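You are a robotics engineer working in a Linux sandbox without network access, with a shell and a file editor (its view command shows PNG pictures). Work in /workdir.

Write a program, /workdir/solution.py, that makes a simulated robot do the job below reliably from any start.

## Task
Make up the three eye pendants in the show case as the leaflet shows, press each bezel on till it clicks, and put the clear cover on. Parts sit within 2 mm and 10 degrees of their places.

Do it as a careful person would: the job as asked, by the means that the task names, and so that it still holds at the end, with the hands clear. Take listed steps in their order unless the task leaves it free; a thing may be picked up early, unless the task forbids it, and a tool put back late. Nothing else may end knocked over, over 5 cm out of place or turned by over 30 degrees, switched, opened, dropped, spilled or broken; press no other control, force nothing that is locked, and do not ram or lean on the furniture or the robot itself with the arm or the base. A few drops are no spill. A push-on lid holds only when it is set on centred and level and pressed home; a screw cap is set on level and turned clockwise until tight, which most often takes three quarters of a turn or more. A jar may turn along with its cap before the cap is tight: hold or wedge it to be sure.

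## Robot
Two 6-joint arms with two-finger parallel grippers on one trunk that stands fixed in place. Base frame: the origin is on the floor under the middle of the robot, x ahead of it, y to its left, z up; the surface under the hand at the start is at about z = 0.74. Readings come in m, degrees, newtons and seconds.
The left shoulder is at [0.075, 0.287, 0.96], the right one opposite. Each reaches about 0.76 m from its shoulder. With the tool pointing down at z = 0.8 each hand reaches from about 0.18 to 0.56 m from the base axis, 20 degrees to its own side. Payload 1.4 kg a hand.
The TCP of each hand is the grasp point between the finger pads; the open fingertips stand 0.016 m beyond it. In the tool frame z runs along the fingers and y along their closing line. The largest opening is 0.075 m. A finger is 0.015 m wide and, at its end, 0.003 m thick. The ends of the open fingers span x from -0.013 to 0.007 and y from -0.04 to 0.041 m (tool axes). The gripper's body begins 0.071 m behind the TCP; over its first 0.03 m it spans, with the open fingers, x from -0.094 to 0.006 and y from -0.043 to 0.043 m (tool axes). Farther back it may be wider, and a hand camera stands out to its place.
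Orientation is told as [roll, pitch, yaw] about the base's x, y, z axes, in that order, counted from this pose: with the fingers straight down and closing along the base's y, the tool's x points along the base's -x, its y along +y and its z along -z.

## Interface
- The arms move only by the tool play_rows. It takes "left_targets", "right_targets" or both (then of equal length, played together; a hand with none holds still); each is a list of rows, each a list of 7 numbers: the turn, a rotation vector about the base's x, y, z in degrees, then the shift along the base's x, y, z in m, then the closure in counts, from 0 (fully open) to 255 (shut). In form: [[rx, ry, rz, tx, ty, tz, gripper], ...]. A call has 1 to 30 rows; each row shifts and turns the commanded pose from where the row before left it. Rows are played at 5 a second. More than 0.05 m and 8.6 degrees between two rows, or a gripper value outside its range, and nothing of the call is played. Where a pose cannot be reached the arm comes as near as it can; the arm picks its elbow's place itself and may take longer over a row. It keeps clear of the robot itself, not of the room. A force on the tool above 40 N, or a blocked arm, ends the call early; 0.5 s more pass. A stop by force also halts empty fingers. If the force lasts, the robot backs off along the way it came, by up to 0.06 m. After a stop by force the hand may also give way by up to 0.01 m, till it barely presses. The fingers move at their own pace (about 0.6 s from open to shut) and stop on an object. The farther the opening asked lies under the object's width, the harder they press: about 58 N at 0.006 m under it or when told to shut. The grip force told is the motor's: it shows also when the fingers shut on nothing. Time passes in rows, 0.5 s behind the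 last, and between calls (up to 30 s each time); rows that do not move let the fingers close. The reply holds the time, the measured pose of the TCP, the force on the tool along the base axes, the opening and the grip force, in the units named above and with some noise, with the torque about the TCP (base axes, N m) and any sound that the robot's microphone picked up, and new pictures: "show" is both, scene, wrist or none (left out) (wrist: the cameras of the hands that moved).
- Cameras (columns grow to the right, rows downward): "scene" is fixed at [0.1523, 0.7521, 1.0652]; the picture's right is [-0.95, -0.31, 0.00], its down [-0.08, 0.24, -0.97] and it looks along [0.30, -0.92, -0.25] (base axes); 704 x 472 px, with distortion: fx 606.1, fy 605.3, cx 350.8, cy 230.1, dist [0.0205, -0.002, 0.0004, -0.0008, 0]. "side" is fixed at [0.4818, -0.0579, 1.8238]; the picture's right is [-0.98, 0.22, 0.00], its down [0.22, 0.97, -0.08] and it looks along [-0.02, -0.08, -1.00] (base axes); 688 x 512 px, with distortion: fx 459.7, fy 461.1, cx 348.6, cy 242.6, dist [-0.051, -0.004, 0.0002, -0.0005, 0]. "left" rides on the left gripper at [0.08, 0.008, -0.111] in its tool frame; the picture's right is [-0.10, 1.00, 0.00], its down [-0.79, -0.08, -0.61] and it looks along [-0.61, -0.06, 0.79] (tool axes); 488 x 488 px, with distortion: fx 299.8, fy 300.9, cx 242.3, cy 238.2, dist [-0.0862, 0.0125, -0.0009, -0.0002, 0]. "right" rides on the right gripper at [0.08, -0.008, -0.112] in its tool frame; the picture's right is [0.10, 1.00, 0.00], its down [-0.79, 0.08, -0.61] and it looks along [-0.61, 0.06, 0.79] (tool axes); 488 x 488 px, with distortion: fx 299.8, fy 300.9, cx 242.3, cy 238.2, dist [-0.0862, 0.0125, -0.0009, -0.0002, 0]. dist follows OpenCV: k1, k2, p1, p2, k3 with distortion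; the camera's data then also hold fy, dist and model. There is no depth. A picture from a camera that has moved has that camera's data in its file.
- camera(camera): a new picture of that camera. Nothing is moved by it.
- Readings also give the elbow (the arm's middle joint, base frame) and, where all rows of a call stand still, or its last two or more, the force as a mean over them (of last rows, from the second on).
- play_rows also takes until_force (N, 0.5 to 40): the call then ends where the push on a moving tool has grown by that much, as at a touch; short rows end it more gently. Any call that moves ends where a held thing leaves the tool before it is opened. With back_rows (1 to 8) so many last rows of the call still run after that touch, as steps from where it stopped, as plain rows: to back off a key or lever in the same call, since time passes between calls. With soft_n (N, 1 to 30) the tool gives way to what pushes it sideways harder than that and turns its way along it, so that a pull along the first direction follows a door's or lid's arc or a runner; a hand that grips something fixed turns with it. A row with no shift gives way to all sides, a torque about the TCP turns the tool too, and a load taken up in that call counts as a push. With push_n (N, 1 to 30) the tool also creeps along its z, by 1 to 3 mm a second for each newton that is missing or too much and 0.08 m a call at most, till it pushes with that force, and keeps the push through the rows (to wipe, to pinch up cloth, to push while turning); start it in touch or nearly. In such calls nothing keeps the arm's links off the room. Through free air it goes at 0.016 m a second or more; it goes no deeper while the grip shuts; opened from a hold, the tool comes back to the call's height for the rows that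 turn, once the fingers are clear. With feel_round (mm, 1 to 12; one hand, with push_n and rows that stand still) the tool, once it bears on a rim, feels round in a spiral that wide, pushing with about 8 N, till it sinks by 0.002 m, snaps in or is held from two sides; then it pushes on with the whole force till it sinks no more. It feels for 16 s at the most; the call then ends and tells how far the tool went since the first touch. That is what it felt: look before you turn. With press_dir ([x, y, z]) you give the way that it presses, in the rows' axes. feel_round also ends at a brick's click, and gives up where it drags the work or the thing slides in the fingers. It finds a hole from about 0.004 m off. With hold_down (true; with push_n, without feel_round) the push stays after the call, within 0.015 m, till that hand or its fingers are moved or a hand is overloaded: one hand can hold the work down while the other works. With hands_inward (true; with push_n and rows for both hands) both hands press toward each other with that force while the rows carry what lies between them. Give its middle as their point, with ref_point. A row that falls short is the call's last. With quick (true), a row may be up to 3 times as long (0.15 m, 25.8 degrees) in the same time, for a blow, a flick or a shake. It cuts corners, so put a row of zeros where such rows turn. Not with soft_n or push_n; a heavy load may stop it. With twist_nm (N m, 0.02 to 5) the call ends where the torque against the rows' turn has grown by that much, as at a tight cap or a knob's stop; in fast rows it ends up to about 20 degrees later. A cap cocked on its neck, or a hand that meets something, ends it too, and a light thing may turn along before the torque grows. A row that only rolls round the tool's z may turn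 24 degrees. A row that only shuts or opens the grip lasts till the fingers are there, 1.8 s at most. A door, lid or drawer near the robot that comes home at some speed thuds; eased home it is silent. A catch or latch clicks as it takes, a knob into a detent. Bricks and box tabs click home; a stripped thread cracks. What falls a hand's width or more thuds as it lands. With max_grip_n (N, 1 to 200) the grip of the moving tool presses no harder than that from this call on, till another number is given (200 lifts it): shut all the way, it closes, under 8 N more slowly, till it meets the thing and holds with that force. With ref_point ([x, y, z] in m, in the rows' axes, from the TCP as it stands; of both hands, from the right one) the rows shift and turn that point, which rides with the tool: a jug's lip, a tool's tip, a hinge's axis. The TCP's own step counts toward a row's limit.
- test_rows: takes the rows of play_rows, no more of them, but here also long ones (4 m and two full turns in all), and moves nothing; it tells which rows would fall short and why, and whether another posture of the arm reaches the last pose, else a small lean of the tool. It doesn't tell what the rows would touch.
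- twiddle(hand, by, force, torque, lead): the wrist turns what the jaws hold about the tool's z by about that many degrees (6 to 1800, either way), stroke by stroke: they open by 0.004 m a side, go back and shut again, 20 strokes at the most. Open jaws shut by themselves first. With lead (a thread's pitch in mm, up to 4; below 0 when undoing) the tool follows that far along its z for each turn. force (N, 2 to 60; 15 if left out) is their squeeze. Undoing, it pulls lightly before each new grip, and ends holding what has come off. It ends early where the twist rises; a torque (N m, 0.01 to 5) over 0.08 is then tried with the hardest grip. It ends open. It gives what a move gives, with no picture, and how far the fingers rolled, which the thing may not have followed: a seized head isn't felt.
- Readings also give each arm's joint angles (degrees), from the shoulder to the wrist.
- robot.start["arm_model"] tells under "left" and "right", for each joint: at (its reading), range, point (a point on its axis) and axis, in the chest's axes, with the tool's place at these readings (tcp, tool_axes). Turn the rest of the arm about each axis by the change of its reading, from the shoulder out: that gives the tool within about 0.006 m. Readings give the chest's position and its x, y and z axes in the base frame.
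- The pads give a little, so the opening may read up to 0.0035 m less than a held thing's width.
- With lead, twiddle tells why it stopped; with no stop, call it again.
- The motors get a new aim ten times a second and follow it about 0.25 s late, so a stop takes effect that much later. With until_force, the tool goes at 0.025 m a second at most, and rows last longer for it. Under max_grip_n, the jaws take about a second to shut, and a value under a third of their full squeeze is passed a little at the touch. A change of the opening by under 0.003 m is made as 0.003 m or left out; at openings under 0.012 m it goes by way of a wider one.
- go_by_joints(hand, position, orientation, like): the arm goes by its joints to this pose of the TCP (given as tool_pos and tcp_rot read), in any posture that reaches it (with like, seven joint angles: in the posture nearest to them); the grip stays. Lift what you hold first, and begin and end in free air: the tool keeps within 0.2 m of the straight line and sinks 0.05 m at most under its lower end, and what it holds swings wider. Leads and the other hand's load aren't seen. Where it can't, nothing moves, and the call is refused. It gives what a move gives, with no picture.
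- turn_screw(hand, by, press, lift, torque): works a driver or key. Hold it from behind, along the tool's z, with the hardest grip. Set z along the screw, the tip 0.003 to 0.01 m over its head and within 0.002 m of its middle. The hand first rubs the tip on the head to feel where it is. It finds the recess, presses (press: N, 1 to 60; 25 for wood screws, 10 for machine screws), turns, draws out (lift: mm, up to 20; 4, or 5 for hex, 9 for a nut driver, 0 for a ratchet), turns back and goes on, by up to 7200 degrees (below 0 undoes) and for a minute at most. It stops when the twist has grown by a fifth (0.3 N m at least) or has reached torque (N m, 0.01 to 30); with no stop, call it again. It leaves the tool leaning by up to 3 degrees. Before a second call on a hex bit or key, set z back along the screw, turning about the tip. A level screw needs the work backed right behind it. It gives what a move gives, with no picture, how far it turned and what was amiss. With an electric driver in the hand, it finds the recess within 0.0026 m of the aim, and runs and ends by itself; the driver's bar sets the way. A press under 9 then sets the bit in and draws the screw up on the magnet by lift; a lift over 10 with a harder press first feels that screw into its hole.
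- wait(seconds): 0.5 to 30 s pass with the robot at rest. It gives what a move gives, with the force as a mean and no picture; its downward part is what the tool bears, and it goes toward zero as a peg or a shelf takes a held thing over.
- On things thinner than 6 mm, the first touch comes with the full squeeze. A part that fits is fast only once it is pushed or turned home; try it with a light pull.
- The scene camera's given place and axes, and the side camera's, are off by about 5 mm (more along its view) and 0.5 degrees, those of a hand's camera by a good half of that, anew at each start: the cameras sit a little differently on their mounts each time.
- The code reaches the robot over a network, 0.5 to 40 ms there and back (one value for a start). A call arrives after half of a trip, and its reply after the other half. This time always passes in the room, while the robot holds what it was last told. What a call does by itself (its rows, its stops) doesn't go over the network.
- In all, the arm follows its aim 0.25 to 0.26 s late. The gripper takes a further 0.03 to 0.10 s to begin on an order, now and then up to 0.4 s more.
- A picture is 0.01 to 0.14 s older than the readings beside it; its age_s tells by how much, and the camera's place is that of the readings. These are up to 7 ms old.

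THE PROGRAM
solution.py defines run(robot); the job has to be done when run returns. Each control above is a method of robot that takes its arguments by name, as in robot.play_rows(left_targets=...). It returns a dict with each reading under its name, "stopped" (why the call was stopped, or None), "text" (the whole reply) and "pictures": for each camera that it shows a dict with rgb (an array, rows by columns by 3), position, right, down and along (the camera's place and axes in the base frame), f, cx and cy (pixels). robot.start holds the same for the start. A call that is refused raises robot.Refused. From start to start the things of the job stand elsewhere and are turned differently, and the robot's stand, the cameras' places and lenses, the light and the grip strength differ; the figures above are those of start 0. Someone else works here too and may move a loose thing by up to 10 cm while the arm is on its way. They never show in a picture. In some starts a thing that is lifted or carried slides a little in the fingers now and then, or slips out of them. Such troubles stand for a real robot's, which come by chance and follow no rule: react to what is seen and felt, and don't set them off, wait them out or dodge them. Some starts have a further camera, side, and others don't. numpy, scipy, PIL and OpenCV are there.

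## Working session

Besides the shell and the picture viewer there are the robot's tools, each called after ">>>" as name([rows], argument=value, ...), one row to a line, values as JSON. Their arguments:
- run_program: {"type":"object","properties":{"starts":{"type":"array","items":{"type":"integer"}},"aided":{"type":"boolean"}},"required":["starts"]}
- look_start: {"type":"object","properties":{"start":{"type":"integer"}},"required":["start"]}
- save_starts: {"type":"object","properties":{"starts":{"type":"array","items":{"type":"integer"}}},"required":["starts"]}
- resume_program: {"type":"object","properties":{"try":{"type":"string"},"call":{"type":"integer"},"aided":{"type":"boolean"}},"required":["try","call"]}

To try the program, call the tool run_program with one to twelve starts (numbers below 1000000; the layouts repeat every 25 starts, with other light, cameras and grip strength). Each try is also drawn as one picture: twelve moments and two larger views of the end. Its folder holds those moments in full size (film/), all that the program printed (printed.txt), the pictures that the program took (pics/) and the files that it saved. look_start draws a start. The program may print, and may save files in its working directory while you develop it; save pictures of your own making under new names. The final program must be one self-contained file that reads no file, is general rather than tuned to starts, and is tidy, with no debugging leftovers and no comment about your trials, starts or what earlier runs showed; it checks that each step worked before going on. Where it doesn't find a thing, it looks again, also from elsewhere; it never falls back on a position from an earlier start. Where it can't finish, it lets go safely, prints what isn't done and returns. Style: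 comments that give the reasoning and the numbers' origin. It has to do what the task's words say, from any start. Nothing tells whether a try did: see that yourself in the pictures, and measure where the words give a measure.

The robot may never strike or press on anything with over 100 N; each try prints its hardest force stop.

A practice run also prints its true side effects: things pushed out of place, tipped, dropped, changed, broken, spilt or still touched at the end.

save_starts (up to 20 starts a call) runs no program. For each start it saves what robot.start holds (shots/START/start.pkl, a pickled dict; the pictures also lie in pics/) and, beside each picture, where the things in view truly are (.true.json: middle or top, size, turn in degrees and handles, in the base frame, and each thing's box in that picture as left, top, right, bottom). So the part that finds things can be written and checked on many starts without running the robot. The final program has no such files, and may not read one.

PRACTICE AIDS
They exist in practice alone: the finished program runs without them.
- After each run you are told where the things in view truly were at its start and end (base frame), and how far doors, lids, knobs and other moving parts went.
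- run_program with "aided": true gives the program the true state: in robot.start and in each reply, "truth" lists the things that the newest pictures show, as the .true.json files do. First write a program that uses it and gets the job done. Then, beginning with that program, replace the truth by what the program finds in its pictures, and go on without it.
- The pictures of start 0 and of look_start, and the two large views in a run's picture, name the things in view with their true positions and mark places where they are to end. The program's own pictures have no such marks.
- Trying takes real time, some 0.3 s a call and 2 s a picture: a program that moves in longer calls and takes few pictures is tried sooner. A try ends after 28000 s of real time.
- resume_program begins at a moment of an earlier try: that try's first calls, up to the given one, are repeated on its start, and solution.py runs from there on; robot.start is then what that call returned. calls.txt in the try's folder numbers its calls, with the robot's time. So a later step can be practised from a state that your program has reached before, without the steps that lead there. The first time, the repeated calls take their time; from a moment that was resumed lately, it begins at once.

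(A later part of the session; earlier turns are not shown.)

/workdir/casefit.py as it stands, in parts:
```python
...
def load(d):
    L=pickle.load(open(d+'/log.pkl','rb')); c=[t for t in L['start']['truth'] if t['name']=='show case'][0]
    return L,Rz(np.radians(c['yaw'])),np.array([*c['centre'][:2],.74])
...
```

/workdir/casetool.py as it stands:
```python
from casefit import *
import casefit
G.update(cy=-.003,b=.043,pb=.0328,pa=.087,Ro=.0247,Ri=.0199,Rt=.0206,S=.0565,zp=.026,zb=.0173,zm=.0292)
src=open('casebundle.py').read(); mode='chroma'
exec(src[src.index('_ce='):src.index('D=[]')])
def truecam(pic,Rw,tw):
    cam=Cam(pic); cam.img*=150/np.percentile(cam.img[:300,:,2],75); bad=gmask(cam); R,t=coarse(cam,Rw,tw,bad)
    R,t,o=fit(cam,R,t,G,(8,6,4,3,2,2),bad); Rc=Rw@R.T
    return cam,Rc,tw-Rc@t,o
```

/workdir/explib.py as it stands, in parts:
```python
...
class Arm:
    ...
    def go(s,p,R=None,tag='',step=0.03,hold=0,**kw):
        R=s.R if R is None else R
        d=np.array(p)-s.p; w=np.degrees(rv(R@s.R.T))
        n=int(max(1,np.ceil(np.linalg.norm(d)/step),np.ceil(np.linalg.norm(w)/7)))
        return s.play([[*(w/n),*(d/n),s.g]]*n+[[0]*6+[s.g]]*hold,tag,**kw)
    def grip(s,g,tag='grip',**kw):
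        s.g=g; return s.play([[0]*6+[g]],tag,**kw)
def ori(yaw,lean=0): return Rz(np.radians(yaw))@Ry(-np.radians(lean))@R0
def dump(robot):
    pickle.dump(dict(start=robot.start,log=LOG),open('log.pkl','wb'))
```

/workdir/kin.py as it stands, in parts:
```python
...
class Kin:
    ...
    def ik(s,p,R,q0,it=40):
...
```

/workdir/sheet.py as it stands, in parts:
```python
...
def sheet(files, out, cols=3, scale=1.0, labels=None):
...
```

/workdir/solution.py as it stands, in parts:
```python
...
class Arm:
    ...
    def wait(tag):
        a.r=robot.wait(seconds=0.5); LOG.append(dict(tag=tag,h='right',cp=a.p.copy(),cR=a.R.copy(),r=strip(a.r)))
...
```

```bash
cd /workdir; python3 - <<'E'
from casetool import *
np.set_printoptions(precision=1,suppress=True,linewidth=190,floatmode='fixed',sign=' ')
L,Rw,tw=load('runs/007_start1'); P=np.array([0.56,-0.03,0.815]); once=1
for e in L['log'][3:-1]:
    if e['tag']=='up':continue
    r=e['r']
    if e['tag']=='cam':
        if once: print(list(r),r['text']); once=0
        print('cam',r['pictures']['right']['position']); continue
    p=np.array(r['right_tool_pos']); s=''
    if r.get('pictures'):
        cam,Rc,pc,o=truecam(r['pictures']['right'],Rw,tw); tt=pc+Rc@cam.R.T@(p-cam.p); s=(tt-p)*1e3
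    print('%-5s'%e['tag'],'%.1f'%((e['cp']-P)[0]*1e3),(p-e['cp'])*1e3,np.array(r['right_joint angles'])[[0,1,3,4,5]],round(r['time'],1),s)
E
```

```text
step  -0.5 [ 1.4  1.9  6.1] [ 28.5  62.8  46.5  45.1  90.5] 7.1 
wait  -0.5 [ 1.4  1.8  6.0] [ 28.5  62.8  46.5  45.1  90.5] 8.1 
wait  -0.5 [ 1.1  1.4  4.0] [ 28.5  62.8  46.9  44.9  90.5] 9.2 
wait  -0.5 [ 1.1  1.3  3.9] [ 28.5  62.8  46.9  44.9  90.5] 10.2 
['stopped', 'text', 'taken', 'truth', 'pictures'] taken
cam [ 0.5 -0.1  0.9]
step  -1.1 [ 1.7  1.4  3.9] [ 28.5  62.8  46.9  44.9  90.5] 10.9 
wait  -1.1 [ 1.7  1.4  3.8] [ 28.5  62.8  46.9  44.9  90.5] 11.9 
wait  -1.1 [ 1.7  1.3  3.8] [ 28.5  62.8  47.0  44.9  90.5] 12.9 
wait  -1.1 [ 1.7  1.3  3.7] [ 28.5  62.8  47.0  44.9  90.5] 13.9 
cam [ 0.5 -0.1  0.9]
step  -1.6 [ 1.8  1.7  3.5] [ 28.5  62.8  47.0  44.9  90.5] 14.7 
wait  -1.6 [ 1.7  1.7  3.4] [ 28.5  62.8  47.0  44.9  90.5] 15.7 
wait  -1.6 [ 1.7  1.6  3.3] [ 28.5  62.8  47.0  44.9  90.5] 16.7 
wait  -1.6 [ 1.7  1.6  3.3] [ 28.5  62.8  47.0  44.9  90.5] 17.7 
cam [ 0.5 -0.1  0.9]
step  -2.2 [ 2.2  1.8  3.3] [ 28.5  62.8  47.1  44.9  90.4] 18.5 
wait  -2.2 [ 2.1  1.7  3.2] [ 28.5  62.8  47.1  44.9  90.4] 19.5 
wait  -2.2 [ 2.1  1.7  3.1] [ 28.5  62.8  47.1  44.9  90.4] 20.5 
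wait  -2.2 [ 2.1  1.6  3.1] [ 28.5  62.8  47.1  44.9  90.4] 21.5 
cam [ 0.5 -0.1  0.9]
fast  0.0 [ 0.4  1.0  2.5] [ 28.5  62.8  47.1  44.7  90.4] 23.6 [-1.9 -8.0 -5.6]
fast  0.0 [ 1.6  1.4  5.0] [ 28.5  62.8  46.6  44.8  90.4] 25.6 [-1.9 -8.0 -5.5]
fast  0.0 [ 1.1  1.7  4.1] [ 28.6  62.8  46.7  44.8  90.5] 27.7 [-1.7 -8.4 -5.2]
fast  0.0 [ 0.9  0.9  3.8] [ 28.5  62.8  46.8  44.9  90.4] 29.7 [-1.9 -8.1 -5.3]
fast  0.7 [ 2.0  1.7  7.5] [ 28.5  62.9  46.0  45.2  90.4] 31.8 [-2.0 -7.9 -5.2]
fast  1.4 [ 2.4  2.2  9.2] [ 28.5  62.9  45.6  45.3  90.4] 33.8 [-1.9 -7.8 -4.9]
fast  2.1 [ 1.6  1.8  8.1] [ 28.4  63.0  45.6  45.3  90.4] 35.9 [-2.0 -7.8 -5.3]
fast  2.8 [ 1.6  2.1  7.5] [ 28.4  63.3  45.2  45.4  90.4] 38.0 [-1.9 -7.8 -5.3]
fast  3.5 [ 1.9  2.2  9.8] [ 28.4  63.4  44.5  45.9  90.4] 40.2 [-2.0 -7.4 -5.3]
fast  4.2 [ 1.5  1.9  7.6] [ 28.3  63.8  44.1  46.1  90.4] 42.3 [-2.4 -7.4 -5.5]
fast  4.9 [ 2.0  2.1  8.5] [ 28.3  64.2  43.2  46.6  90.4] 44.3 [-2.4 -7.6 -5.2]
fast  5.6 [ 0.3  1.5  5.9] [ 28.3  64.7  42.8  47.0  90.4] 46.4 [-2.2 -7.7 -5.3]
slow  0.0 [ 0.0 -0.7 -4.0] [ 28.4  63.8  46.6  44.9  90.4] 49.2 [-1.9 -8.4 -5.9]
slow  0.0 [-1.0 -0.8 -4.9] [ 28.4  63.6  47.0  44.8  90.4] 52.1 [-1.6 -8.6 -6.0]
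slow  0.0 [ 0.1 -0.2 -2.2] [ 28.4  63.6  46.6  44.9  90.4] 54.9 [-1.4 -8.7 -5.7]
slow  0.0 [ 0.3 -0.6 -0.9] [ 28.4  63.4  46.6  45.1  90.4] 57.9 [-1.8 -8.6 -5.5]
slow  0.7 [ 0.5  0.0  1.3] [ 28.4  63.4  46.2  45.3  90.4] 60.7 [-1.9 -8.5 -5.4]
slow  1.4 [ 1.2  0.6  4.8] [ 28.4  63.4  45.6  45.6  90.4] 63.7 [-1.7 -8.5 -5.4]
slow  2.1 [ 1.1  1.4  6.6] [ 28.4  63.4  45.2  45.8  90.4] 66.5 [-1.7 -9.1 -5.3]
slow  2.8 [ 2.2  1.3  9.0] [ 28.3  63.5  44.4  46.1  90.4] 69.5 [-1.7 -8.2 -5.3]
slow  3.5 [ 1.4  1.2  8.7] [ 28.3  63.6  44.3  46.2  90.4] 72.3 [-1.8 -8.1 -5.2]
slow  4.2 [ 1.0  1.0  9.0] [ 28.3  63.9  43.6  46.8  90.4] 75.4 [-2.3 -7.8 -5.3]
slow  4.9 [ 1.0  1.3  7.8] [ 28.3  64.3  43.0  46.9  90.4] 78.2 [-1.9 -8.3 -5.5]
slow  5.6 [ 0.4  1.3  5.6] [ 28.3  64.7  42.8  47.0  90.4] 81.1 [-2.0 -7.9 -5.6]
dith  0.0 [-1.3 -1.0 -1.2] [ 28.4  63.4  46.6  45.4  90.2] 84.0 [-1.6 -8.8 -5.7]
dith  0.0 [-0.4 -0.5 -0.2] [ 28.4  63.4  46.5  45.3  90.1] 87.0 [-2.0 -8.6 -6.1]
dith  0.0 [-1.5 -0.8 -2.4] [ 28.4  63.4  46.9  45.1  90.1] 89.9 [-1.6 -8.6 -5.4]
dith  0.0 [-1.8 -1.2 -2.9] [ 28.4  63.3  47.3  44.9  90.2] 92.8 [-1.7 -8.5 -5.6]
dith  0.7 [-0.7 -0.2  1.6] [ 28.4  63.4  46.1  45.6  90.2] 95.8 [-1.7 -8.8 -5.6]
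dith  1.4 [ 0.3  0.3  3.5] [ 28.3  63.5  45.5  45.9  90.1] 98.7 [-1.6 -8.7 -5.7]
dith  2.1 [-0.6 -0.3  1.0] [ 28.3  63.8  45.4  45.9  90.2] 101.6 [-1.9 -8.4 -5.7]
dith  2.8 [-1.1 -0.1 -2.2] [ 28.3  64.4  45.0  45.8  90.0] 104.6 [-2.0 -8.6 -6.1]
dith  3.5 [ 1.1  0.1  4.4] [ 28.2  64.1  44.1  46.4  90.1] 107.5 [-1.7 -9.2 -5.6]
dith  4.2 [-0.6 -0.3 -1.0] [ 28.2  64.8  43.8  46.5  90.1] 110.4 [-2.0 -8.9 -6.2]
dith  4.9 [-1.2 -0.2  0.9] [ 28.2  64.9  43.3  47.0  90.0] 113.3 [-1.6 -8.8 -5.7]
dith  5.6 [-1.7 -0.4  0.3] [ 28.1  65.0  43.3  46.9  89.9] 116.3 [-1.9 -8.5 -5.6]
dith2 -0.0 [-0.9 -0.5  1.9] [ 28.4  62.9  47.0  45.1  90.0] 120.4 [-2.1 -8.3 -5.8]
dith2 -0.0 [ 0.2  0.4  2.1] [ 28.4  62.9  46.9  44.9  89.9] 124.5 [-2.2 -8.2 -5.7]
dith2 -0.0 [-1.5 -0.7  1.1] [ 28.4  62.7  47.6  44.8  90.1] 128.7 [-1.7 -8.8 -5.4]
dith2 -0.0 [-1.1  0.4 -0.9] [ 28.4  63.6  46.3  45.5  90.0] 132.8 [-2.0 -8.1 -5.6]
dith2 0.7 [-1.7  0.0 -3.5] [ 28.5  63.6  46.8  44.9  90.2] 136.9 [-1.2 -9.0 -5.6]
dith2 1.4 [-0.5  0.5 -0.6] [ 28.4  63.7  46.0  45.3  90.2] 141.1 [-1.9 -8.6 -5.9]
dith2 2.1 [-0.4  1.4  2.2] [ 28.3  63.8  45.3  45.7  89.9] 145.2 [-2.0 -8.4 -5.9]
dith2 2.8 [-0.1  0.7  1.4] [ 28.3  64.3  44.4  46.3  90.0] 149.3 [-1.8 -8.5 -5.9]
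dith2 3.5 [-1.0  0.7 -1.5] [ 28.4  64.5  44.6  46.0  90.2] 153.5 [-1.9 -9.1 -5.9]
dith2 4.2 [-0.7  0.7  1.5] [ 28.3  65.0  43.0  47.2  90.1] 157.6 [-2.1 -8.6 -5.6]
dith2 4.9 [-1.6  0.5 -2.5] [ 28.2  65.2  43.4  46.7  89.8] 161.7 [-2.3 -8.3 -5.9]
dith2 5.6 [ 0.0  1.3  1.5] [ 28.3  65.3  42.4  47.1  90.1] 165.9 [-1.9 -9.0 -5.8]
```

```bash
cd /workdir
cat > e5.py <<'E'
def run(robot):
    import builtins
    a=Arm(robot,'right'); b=Arm(robot,'left'); k=Kin(robot.start['arm_model']['right'])
    global print
    out=open('out.txt','w'); print=lambda *x: builtins.print(*x,file=out)
    b.go([0.25,0.45,1.02],ori(18),tag='away')
    for yaw in(18,108):
        b.go([0.203,0.595,1.03],ori(yaw),'fing',hold=2)
        for g in(0,128,255): b.grip(g,'fing',show='both')
        b.grip(0)
    b.go([0.28,0.35,0.98],ori(0),tag='away')
    for name,P in(('gback',[0.564,-0.315]),('sbez',[0.586,-0.192]),('geye',[0.418,-0.084]),('sback',[0.358,-0.172]),('gbez',[0.703,-0.366])):
        P=np.array(P); d=P-[.06,-.3]; az=np.degrees(np.arctan2(d[1],d[0])); u=d/np.linalg.norm(d)
        a.go([a.p[0],a.p[1],0.83],tag='up')
        for lean,back,z in((40,-0.07,.785),(42,-0.04,.775),(42,0.04,.775),(0,-.045,.775)):
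            p=np.array([*(P-u*back),z]); R=ori(az,lean)
            if k.ik(p,R,np.radians(a.r['right_joint angles'])[k.J])[1]>1e-4 or p[0]>.66 or (name=='geye' and back<-.05): continue
            a.go(p+[0,0,.03],R,'pre'); a.go(p,R,name,hold=1,show='wrist')
    a.go([0.3,-0.3,0.95],ori(0),'pre')
    dump(robot); out.close()
E
cat kin.py explib.py e5.py > solution.py
```

```text
(no output)
```

>>> run_program(starts=[0], aided=true)

```text
start 0: the program ran to its end; ended at 58 s after 44 calls; force stops 0; side effects: none; picture: runs/008_start0/film.png
truly, at the start (base frame, m): show case middle [0.56, -0.04, 0.755], turned -82.0 degrees; locket back middle [0.564, -0.315, 0.744], turned -163.0 degrees; locket eye middle [0.418, -0.084, 0.746], turned -24.0 degrees; locket back middle [0.358, -0.172, 0.744], turned 165.0 degrees; locket eye middle [0.378, 0.284, 0.75], turned 85.0 degrees; locket back middle [0.413, -0.406, 0.744], turned -103.0 degrees; locket eye middle [0.381, 0.073, 0.746], turned 158.0 degrees; case cover middle [0.575, 0.21, 0.766], turned -75.0 degrees; snap bezel middle [0.703, -0.366, 0.745], turned -13.0 degrees; snap bezel middle [0.586, -0.192, 0.745], turned 145.0 degrees; snap bezel middle [0.505, -0.467, 0.745], turned -143.0 degrees; drying board middle [0.424, 0.198, 0.747], turned -82.0 degrees
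truly, at the end (base frame, m): show case middle [0.56, -0.04, 0.755], turned -82.0 degrees; locket back middle [0.564, -0.315, 0.744], turned -163.0 degrees; locket eye middle [0.418, -0.084, 0.746], turned -24.0 degrees; locket back middle [0.358, -0.172, 0.744], turned 165.0 degrees; locket eye middle [0.378, 0.284, 0.75], turned 85.0 degrees; locket back middle [0.413, -0.406, 0.744], turned -103.0 degrees; locket eye middle [0.381, 0.073, 0.746], turned 158.0 degrees; case cover middle [0.575, 0.21, 0.766], turned -75.0 degrees; snap bezel middle [0.703, -0.366, 0.745], turned -13.0 degrees; snap bezel middle [0.586, -0.192, 0.745], turned 145.0 degrees; snap bezel middle [0.505, -0.467, 0.745], turned -143.0 degrees; drying board middle [0.424, 0.198, 0.747], turned -82.0 degrees; clay horn middle [0.45, 0.43, 0.76], turned -90.0 degrees; clay horn middle [0.508, 0.43, 0.76], turned -90.0 degrees; dragon eye middle [0.45, 0.555, 0.75], turned -65.0 degrees; clay horn middle [0.566, 0.43, 0.76], turned -90.0 degrees
```

```bash
cd /workdir; ls; ls runs/008_start0 runs/008_start0/pics | head -60
```

```text
an1.py
an2.py
an3.py
an4.py
casebundle.py
casefit.py
casetool.py
e1.py
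e2.py
e3.py
e4.py
e5.py
explib.py
kin.py
pics
reach.py
runs
sheet.py
shots
solution.py
start0
tmp
vis.py
runs/008_start0:
calls.txt
film
film.png
log.pkl
out.txt
pics
printed.txt
solution.py

runs/008_start0/pics:
000_left.json
000_left.png
000_right.json
000_right.png
000_scene.json
000_scene.png
000_side.json
000_side.png
003_left.json
003_left.png
003_scene.json
003_scene.png
004_left.json
004_left.png
004_scene.json
004_scene.png
005_left.json
005_left.png
005_scene.json
005_scene.png
008_left.json
008_left.png
008_scene.json
008_scene.png
009_left.json
009_left.png
009_scene.json
009_scene.png
010_left.json
010_left.png
010_scene.json
010_scene.png
016_right.json
016_right.png
018_right.json
018_right.png
021_right.json
021_right.png
025_right.json
025_right.png
027_right.json
027_right.png
029_right.json
029_right.png
033_right.json
033_right.png
035_right.json
035_right.png
038_right.json
```

```bash
cd /workdir; cat kin.py explib.py e5.py vis.py
```

```text
import numpy as np
from scipy.spatial.transform import Rotation
R0=np.diag([-1.,1,-1])
def rot(v): return Rotation.from_rotvec(v).as_matrix()
def Rx(a): return rot([a,0,0])
def Ry(a): return rot([0,a,0])
def Rz(a): return rot([0,0,a])
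def rv(R): return Rotation.from_matrix(R).as_rotvec()
class Kin:
    J=[0,1,3,4,5,6]
    def __init__(s,m,chest=(0,0,0.96)):
        s.at=np.radians(m['at'])[s.J]; s.rng=np.radians(m['range'])[s.J]
        s.P=np.array(m['point'])[s.J]+chest; A=np.array(m['axis'])[s.J]; s.A=A/np.linalg.norm(A,axis=1)[:,None]
        s.tcp=np.array(m['tcp'])+chest; s.TA=Rotation.from_matrix(np.array(m['tool_axes']).T).as_matrix()
    def fk(s,q,jac=False):
        R=np.eye(3);t=np.zeros(3);ax=[];pt=[]
        for j in range(6):
            ax.append(R@s.A[j]);pt.append(R@s.P[j]+t)
            Rj=rot(s.A[j]*(q[j]-s.at[j])); t=R@(s.P[j]-Rj@s.P[j])+t; R=R@Rj
        p=R@s.tcp+t; R=R@s.TA
        if not jac: return p,R
        ax=np.array(ax);pt=np.array(pt)
        return p,R,np.vstack([np.cross(ax,p-pt).T,ax.T]),pt,ax
    def ik(s,p,R,q0,it=40):
        q=np.array(q0,float)
        for _ in range(it):
            pp,RR,Jm,_,_=s.fk(q,True)
            e=np.r_[p-pp,rv(R@RR.T)*0.3]; Jm=Jm*np.r_[1,1,1,.3,.3,.3][:,None]
            if np.linalg.norm(e)<1e-6: break
            d=np.linalg.solve(Jm.T@Jm+1e-5*np.eye(6),Jm.T@e); d*=min(1,0.4/max(1e-9,np.abs(d).max()))
            q=np.clip(q+d,s.rng[:,0],s.rng[:,1]); q[2]=max(q[2],np.radians(15))
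        return q,np.linalg.norm(e)
import pickle,time
LOG=[]
def strip(r):
    return {k:v for k,v in r.items() if k not in('arm_model',)}
class Arm:
    def __init__(s,robot,h):
        s.robot=robot;s.h=h;s.r=robot.start;s.g=0
        s.p,s.R=s.pose()
    def pose(s):
        return np.array(s.r[s.h+'_tool_pos']),Rotation.from_euler('xyz',s.r[s.h+'_tcp_rot'],degrees=True).as_matrix()@R0
    def play(s,rows,tag='',**kw):
        s.r=s.robot.play_rows(**{s.h+'_targets':[[float(x) for x in r] for r in rows]},**kw)
        for r in rows: s.p=s.p+np.array(r[3:6]); s.R=rot(np.radians(r[:3]))@s.R
        LOG.append(dict(tag=tag,h=s.h,rows=rows,cp=s.p.copy(),cR=s.R.copy(),kw=kw,r=strip(s.r)))
        p,R=s.pose()
        print('%-10s t=%.1f'%(tag,s.r['time']),'p',np.round(p,4),'err',np.round((p-s.p)*1e3,1),np.round(np.degrees(rv(R@s.R.T)),1),'F',s.r[s.h+'_wrist_force'],'w',s.r[s.h+'_gripper_width'],s.r[s.h+'_grasp_force'],s.r['stopped'] or '')
        return s.r
    def go(s,p,R=None,tag='',step=0.03,hold=0,**kw):
        R=s.R if R is None else R
        d=np.array(p)-s.p; w=np.degrees(rv(R@s.R.T))
        n=int(max(1,np.ceil(np.linalg.norm(d)/step),np.ceil(np.linalg.norm(w)/7)))
        return s.play([[*(w/n),*(d/n),s.g]]*n+[[0]*6+[s.g]]*hold,tag,**kw)
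    def grip(s,g,tag='grip',**kw):
        s.g=g; return s.play([[0]*6+[g]],tag,**kw)
def ori(yaw,lean=0): return Rz(np.radians(yaw))@Ry(-np.radians(lean))@R0
def dump(robot):
    pickle.dump(dict(start=robot.start,log=LOG),open('log.pkl','wb'))
def run(robot):
    import builtins
    a=Arm(robot,'right'); b=Arm(robot,'left'); k=Kin(robot.start['arm_model']['right'])
    global print
    out=open('out.txt','w'); print=lambda *x: builtins.print(*x,file=out)
    b.go([0.25,0.45,1.02],ori(18),tag='away')
    for yaw in(18,108):
        b.go([0.203,0.595,1.03],ori(yaw),'fing',hold=2)
        for g in(0,128,255): b.grip(g,'fing',show='both')
        b.grip(0)
    b.go([0.28,0.35,0.98],ori(0),tag='away')
    for name,P in(('gback',[0.564,-0.315]),('sbez',[0.586,-0.192]),('geye',[0.418,-0.084]),('sback',[0.358,-0.172]),('gbez',[0.703,-0.366])):
        P=np.array(P); d=P-[.06,-.3]; az=np.degrees(np.arctan2(d[1],d[0])); u=d/np.linalg.norm(d)
        a.go([a.p[0],a.p[1],0.83],tag='up')
        for lean,back,z in((40,-0.07,.785),(42,-0.04,.775),(42,0.04,.775),(0,-.045,.775)):
            p=np.array([*(P-u*back),z]); R=ori(az,lean)
            if k.ik(p,R,np.radians(a.r['right_joint angles'])[k.J])[1]>1e-4 or p[0]>.66 or (name=='geye' and back<-.05): continue
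            a.go(p+[0,0,.03],R,'pre'); a.go(p,R,name,hold=1,show='wrist')
    a.go([0.3,-0.3,0.95],ori(0),'pre')
    dump(robot); out.close()
import numpy as np, cv2
from kin import *
class Cam:
    def __init__(s,pic):
        s.img=pic['rgb'].astype(np.float32); s.h,s.w=s.img.shape[:2]
        s.p=np.array(pic['position'],float)
        s.R=Rotation.from_matrix(np.array([pic['right'],pic['down'],pic['along']]).T).as_matrix()
        s.f=np.array([pic['f'],pic.get('fy',pic['f'])]); s.c=np.array([pic['cx'],pic['cy']]); s.d=np.array(pic.get('dist',np.zeros(5)),float)
    def px(s,Xc):
        z=np.maximum(Xc[...,2],1e-3); x=np.clip(Xc[...,0]/z,-1.4,1.4); y=np.clip(Xc[...,1]/z,-1.4,1.4); k1,k2,p1,p2,k3=s.d
        r=x*x+y*y; g=1+r*(k1+r*(k2+r*k3))
        return np.stack([x*g+2*p1*x*y+p2*(r+2*x*x),y*g+p1*(r+2*y*y)+2*p2*x*y],-1)*s.f+s.c
    def proj(s,X): return s.px((np.asarray(X)-s.p)@s.R)
    def ray(s,uv):
        K=np.array([[s.f[0],0,s.c[0]],[0,s.f[1],s.c[1]],[0,0,1]])
        xy=cv2.undistortPoints(np.asarray(uv,float).reshape(-1,1,2),K,s.d).reshape(-1,2)
        return np.c_[xy,np.ones(len(xy))]
    def plane(s,uv,z):
        d=s.ray(uv)@s.R.T; return s.p+d*((z-s.p[2])/d[:,2])[:,None]
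    def sample(s,uv,img=None):
        img=s.img if img is None else img
        return cv2.remap(img,uv[...,0].astype(np.float32),uv[...,1].astype(np.float32),cv2.INTER_CUBIC,borderMode=cv2.BORDER_REPLICATE)
def circle_env(circles,phi,eye,sign,centre=(0,0)):
    """envelope of coaxial circles (r,z) seen from eye; sign +1 outer, -1 inner"""
    c=np.array(circles); u=np.stack([np.cos(phi),np.sin(phi),0*phi],-1); T=np.stack([-u[:,1],u[:,0],0*phi],-1)
    X=u[:,None]*c[None,:,0,None]+np.array([0,0,1.])*c[None,:,1,None]+[centre[0],centre[1],0]
    d=X-eye
    ang=np.arctan2((d*u[:,None]).sum(-1),-d[...,2])
    k=np.argmax(sign*ang,1)
    return X[np.arange(len(phi)),k],T
def box_edges(a,b,z0,z1,eye,n=(24,10),cy=0):
    Xs=[];Ts=[];low=[]
    for nx,ny,half,along,m in((0,-1,b,a,n[0]),(1,0,a,b,n[1]),(0,1,b,a,n[0]),(-1,0,a,b,n[1])):
        t=np.array([-ny,nx,0.]); front=eye[0]*nx+(eye[1]-cy)*ny>half
        s=np.linspace(-1,1,m)*(along-0.004)
        Xs.append(np.array([nx*half,ny*half+cy,z0 if front else z1])+s[:,None]*t); Ts.append(np.tile(t,(m,1))); low.append(np.full(m,front))
    return np.vstack(Xs),np.vstack(Ts),np.concatenate(low)
def hits_box(X,eye,lo,hi):
    d=eye-X; d=np.where(np.abs(d)<1e-9,1e-9,d); t0=(lo-X)/d; t1=(hi-X)/d
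    return np.maximum(np.minimum(t0,t1).max(1),0)<np.maximum(t0,t1).min(1)
def normals(cam,Xc,Tc):
    uv=cam.px(Xc); t=cam.px(Xc+1e-4*Tc)-uv; t/=np.linalg.norm(t,axis=1)[:,None]+1e-12
    return uv,np.c_[-t[:,1],t[:,0]]
def search(cam,uv,n,W,rng,bad=None,pull=0.5):
    s=np.arange(-rng-1.5,rng+1.51,0.5); P=uv[:,None]+s[None,:,None]*n[:,None]
    t=np.c_[n[:,1],-n[:,0]][:,None]
    I=(cam.sample(P)+cam.sample(P+t)+cam.sample(P-t))/3
    v=(I*W[:,None]).sum(-1); g=v[:,4:]-v[:,:-4]; s=s[2:-2]
    k=np.argmax(g[:,1:-1]*np.exp(-pull*(s[1:-1]/rng)**2),1)+1; i=np.arange(len(k))
    for _ in range(2):
        k=np.clip(k+(g[i,k+1]>g[i,k]).astype(int)-(g[i,k-1]>g[i,k]),1,len(s)-2)
    a,b,c=g[i,k-1],g[i,k],g[i,k+1]
    off=s[k]+0.5*np.clip(0.5*(a-c)/np.minimum(a-2*b+c,-1e-6),-1,1)
    hit=uv+off[:,None]*n
    ok=(b>=a)&(b>=c)&(hit>3).all(1)&(hit[:,0]<cam.w-4)&(hit[:,1]<cam.h-4)
    if bad is not None:
        ij=np.clip(np.round(hit).astype(int),0,[cam.w-1,cam.h-1]); ok&=~bad[ij[:,1],ij[:,0]]
    return hit,b*ok
```

```bash
cd /workdir; cat sheet.py; python -c "
import pickle
L=pickle.load(open('runs/008_start0/log.pkl','rb'))['log']
for i,l in enumerate(L):
    if l['r'].get('pictures'): print(i,l['tag'],list(l['r']['pictures']),l['r'][l['h']+'_tool_pos'],l['r'][l['h']+'_tcp_rot'],l['r'][l['h']+'_gripper_width'])
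"; ls runs/008_start0/pics/*.png
```

```text
import sys, cv2, numpy as np
def sheet(files, out, cols=3, scale=1.0, labels=None):
    ims=[cv2.imread(f) if isinstance(f,str) else f for f in files]
    ims=[cv2.resize(i,None,fx=scale,fy=scale,interpolation=cv2.INTER_AREA if scale<1 else cv2.INTER_CUBIC) for i in ims]
    h=max(i.shape[0] for i in ims); w=max(i.shape[1] for i in ims)
    rows=(len(ims)+cols-1)//cols
    S=np.zeros((rows*h,cols*w,3),np.uint8)
    for k,i in enumerate(ims):
        r,c=divmod(k,cols); S[r*h:r*h+i.shape[0],c*w:c*w+i.shape[1]]=i
        if labels: cv2.putText(S,str(labels[k]),(c*w+4,r*h+16),0,0.55,(0,255,255),1,cv2.LINE_AA)
    cv2.imwrite(out,S)
2 fing ['scene', 'left'] [0.2147, 0.5616, 1.0254] [0.5, -0.3, 17.8] 0.0749
3 fing ['scene', 'left'] [0.2143, 0.5615, 1.0252] [0.4, -0.4, 17.9] 0.0369
4 fing ['scene', 'left'] [0.2142, 0.562, 1.0259] [0.3, -0.5, 18.0] 0.0
7 fing ['scene', 'left'] [0.2139, 0.5594, 1.025] [0.2, -0.9, 55.3] 0.0749
8 fing ['scene', 'left'] [0.2139, 0.5599, 1.0244] [0.2, -0.7, 55.3] 0.0369
9 fing ['scene', 'left'] [0.2139, 0.56, 1.0244] [0.2, -0.7, 55.4] 0.0
14 gback ['right'] [0.6365, -0.3154, 0.7954] [-0.1, -40.5, -1.8] 0.0749
16 gback ['right'] [0.6063, -0.314, 0.7867] [-0.1, -42.9, -1.7] 0.0749
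18 gback ['right'] [0.5264, -0.3118, 0.7814] [-0.1, -42.5, -1.7] 0.0749
21 sbez ['right'] [0.6578, -0.1787, 0.7966] [-0.2, -41.1, 11.3] 0.0749
23 sbez ['right'] [0.6304, -0.1851, 0.7876] [-0.1, -43.1, 11.3] 0.0749
25 sbez ['right'] [0.5511, -0.2014, 0.7824] [-0.1, -42.6, 11.3] 0.0749
28 geye ['right'] [0.4549, -0.0612, 0.7799] [0.1, -42.3, 31.1] 0.0749
30 geye ['right'] [0.3852, -0.1046, 0.7791] [0.1, -42.2, 31.1] 0.0749
32 geye ['right'] [0.4596, -0.0591, 0.7851] [-0.2, -1.2, 31.3] 0.0749
35 sback ['right'] [0.4252, -0.1438, 0.7911] [-0.3, -40.2, 23.2] 0.0749
37 sback ['right'] [0.3975, -0.1557, 0.7799] [-0.1, -42.3, 23.1] 0.0749
39 sback ['right'] [0.3246, -0.1867, 0.7767] [-0.2, -42.0, 23.3] 0.0749
41 sback ['right'] [0.4019, -0.1521, 0.7828] [-0.4, -1.0, 23.3] 0.0749
runs/008_start0/pics/000_left.png
runs/008_start0/pics/000_right.png
runs/008_start0/pics/000_scene.png
runs/008_start0/pics/000_side.png
runs/008_start0/pics/003_left.png
runs/008_start0/pics/003_scene.png
runs/008_start0/pics/004_left.png
runs/008_start0/pics/004_scene.png
runs/008_start0/pics/005_left.png
runs/008_start0/pics/005_scene.png
runs/008_start0/pics/008_left.png
runs/008_start0/pics/008_scene.png
runs/008_start0/pics/009_left.png
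runs/008_start0/pics/009_scene.png
runs/008_start0/pics/010_left.png
runs/008_start0/pics/010_scene.png
runs/008_start0/pics/016_right.png
runs/008_start0/pics/018_right.png
runs/008_start0/pics/021_right.png
runs/008_start0/pics/025_right.png
runs/008_start0/pics/027_right.png
runs/008_start0/pics/029_right.png
runs/008_start0/pics/033_right.png
runs/008_start0/pics/035_right.png
runs/008_start0/pics/038_right.png
runs/008_start0/pics/042_right.png
runs/008_start0/pics/044_right.png
runs/008_start0/pics/046_right.png
runs/008_start0/pics/049_right.png
```

View /workdir/start0/pics/000_side.png

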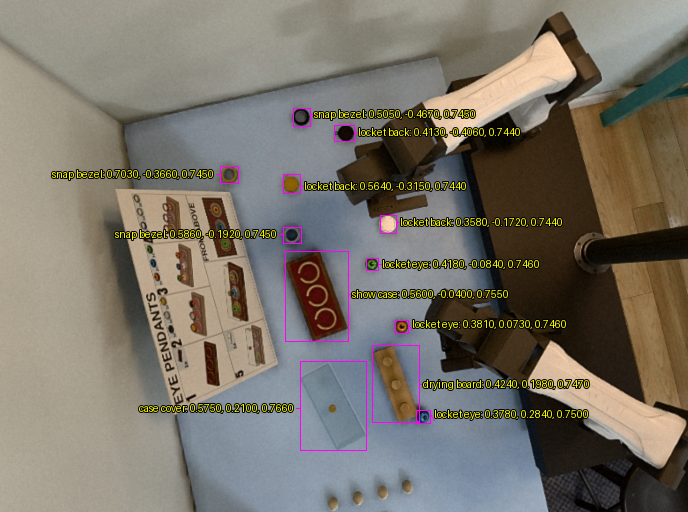

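```bash
cd /workdir; python -c "
from sheet import sheet
import glob,cv2
f=['runs/008_start0/pics/%03d_scene.png'%i for i in (3,4,5,8,9,10)]
sheet(f,'tmp/a.png',3,0.8)
f=sorted(glob.glob('runs/008_start0/pics/0[1-4]*_right.png'))
sheet(f,'tmp/b.png',5,0.75,[x[-13:-10] for x in f])
"
```

```text
(no output)
```

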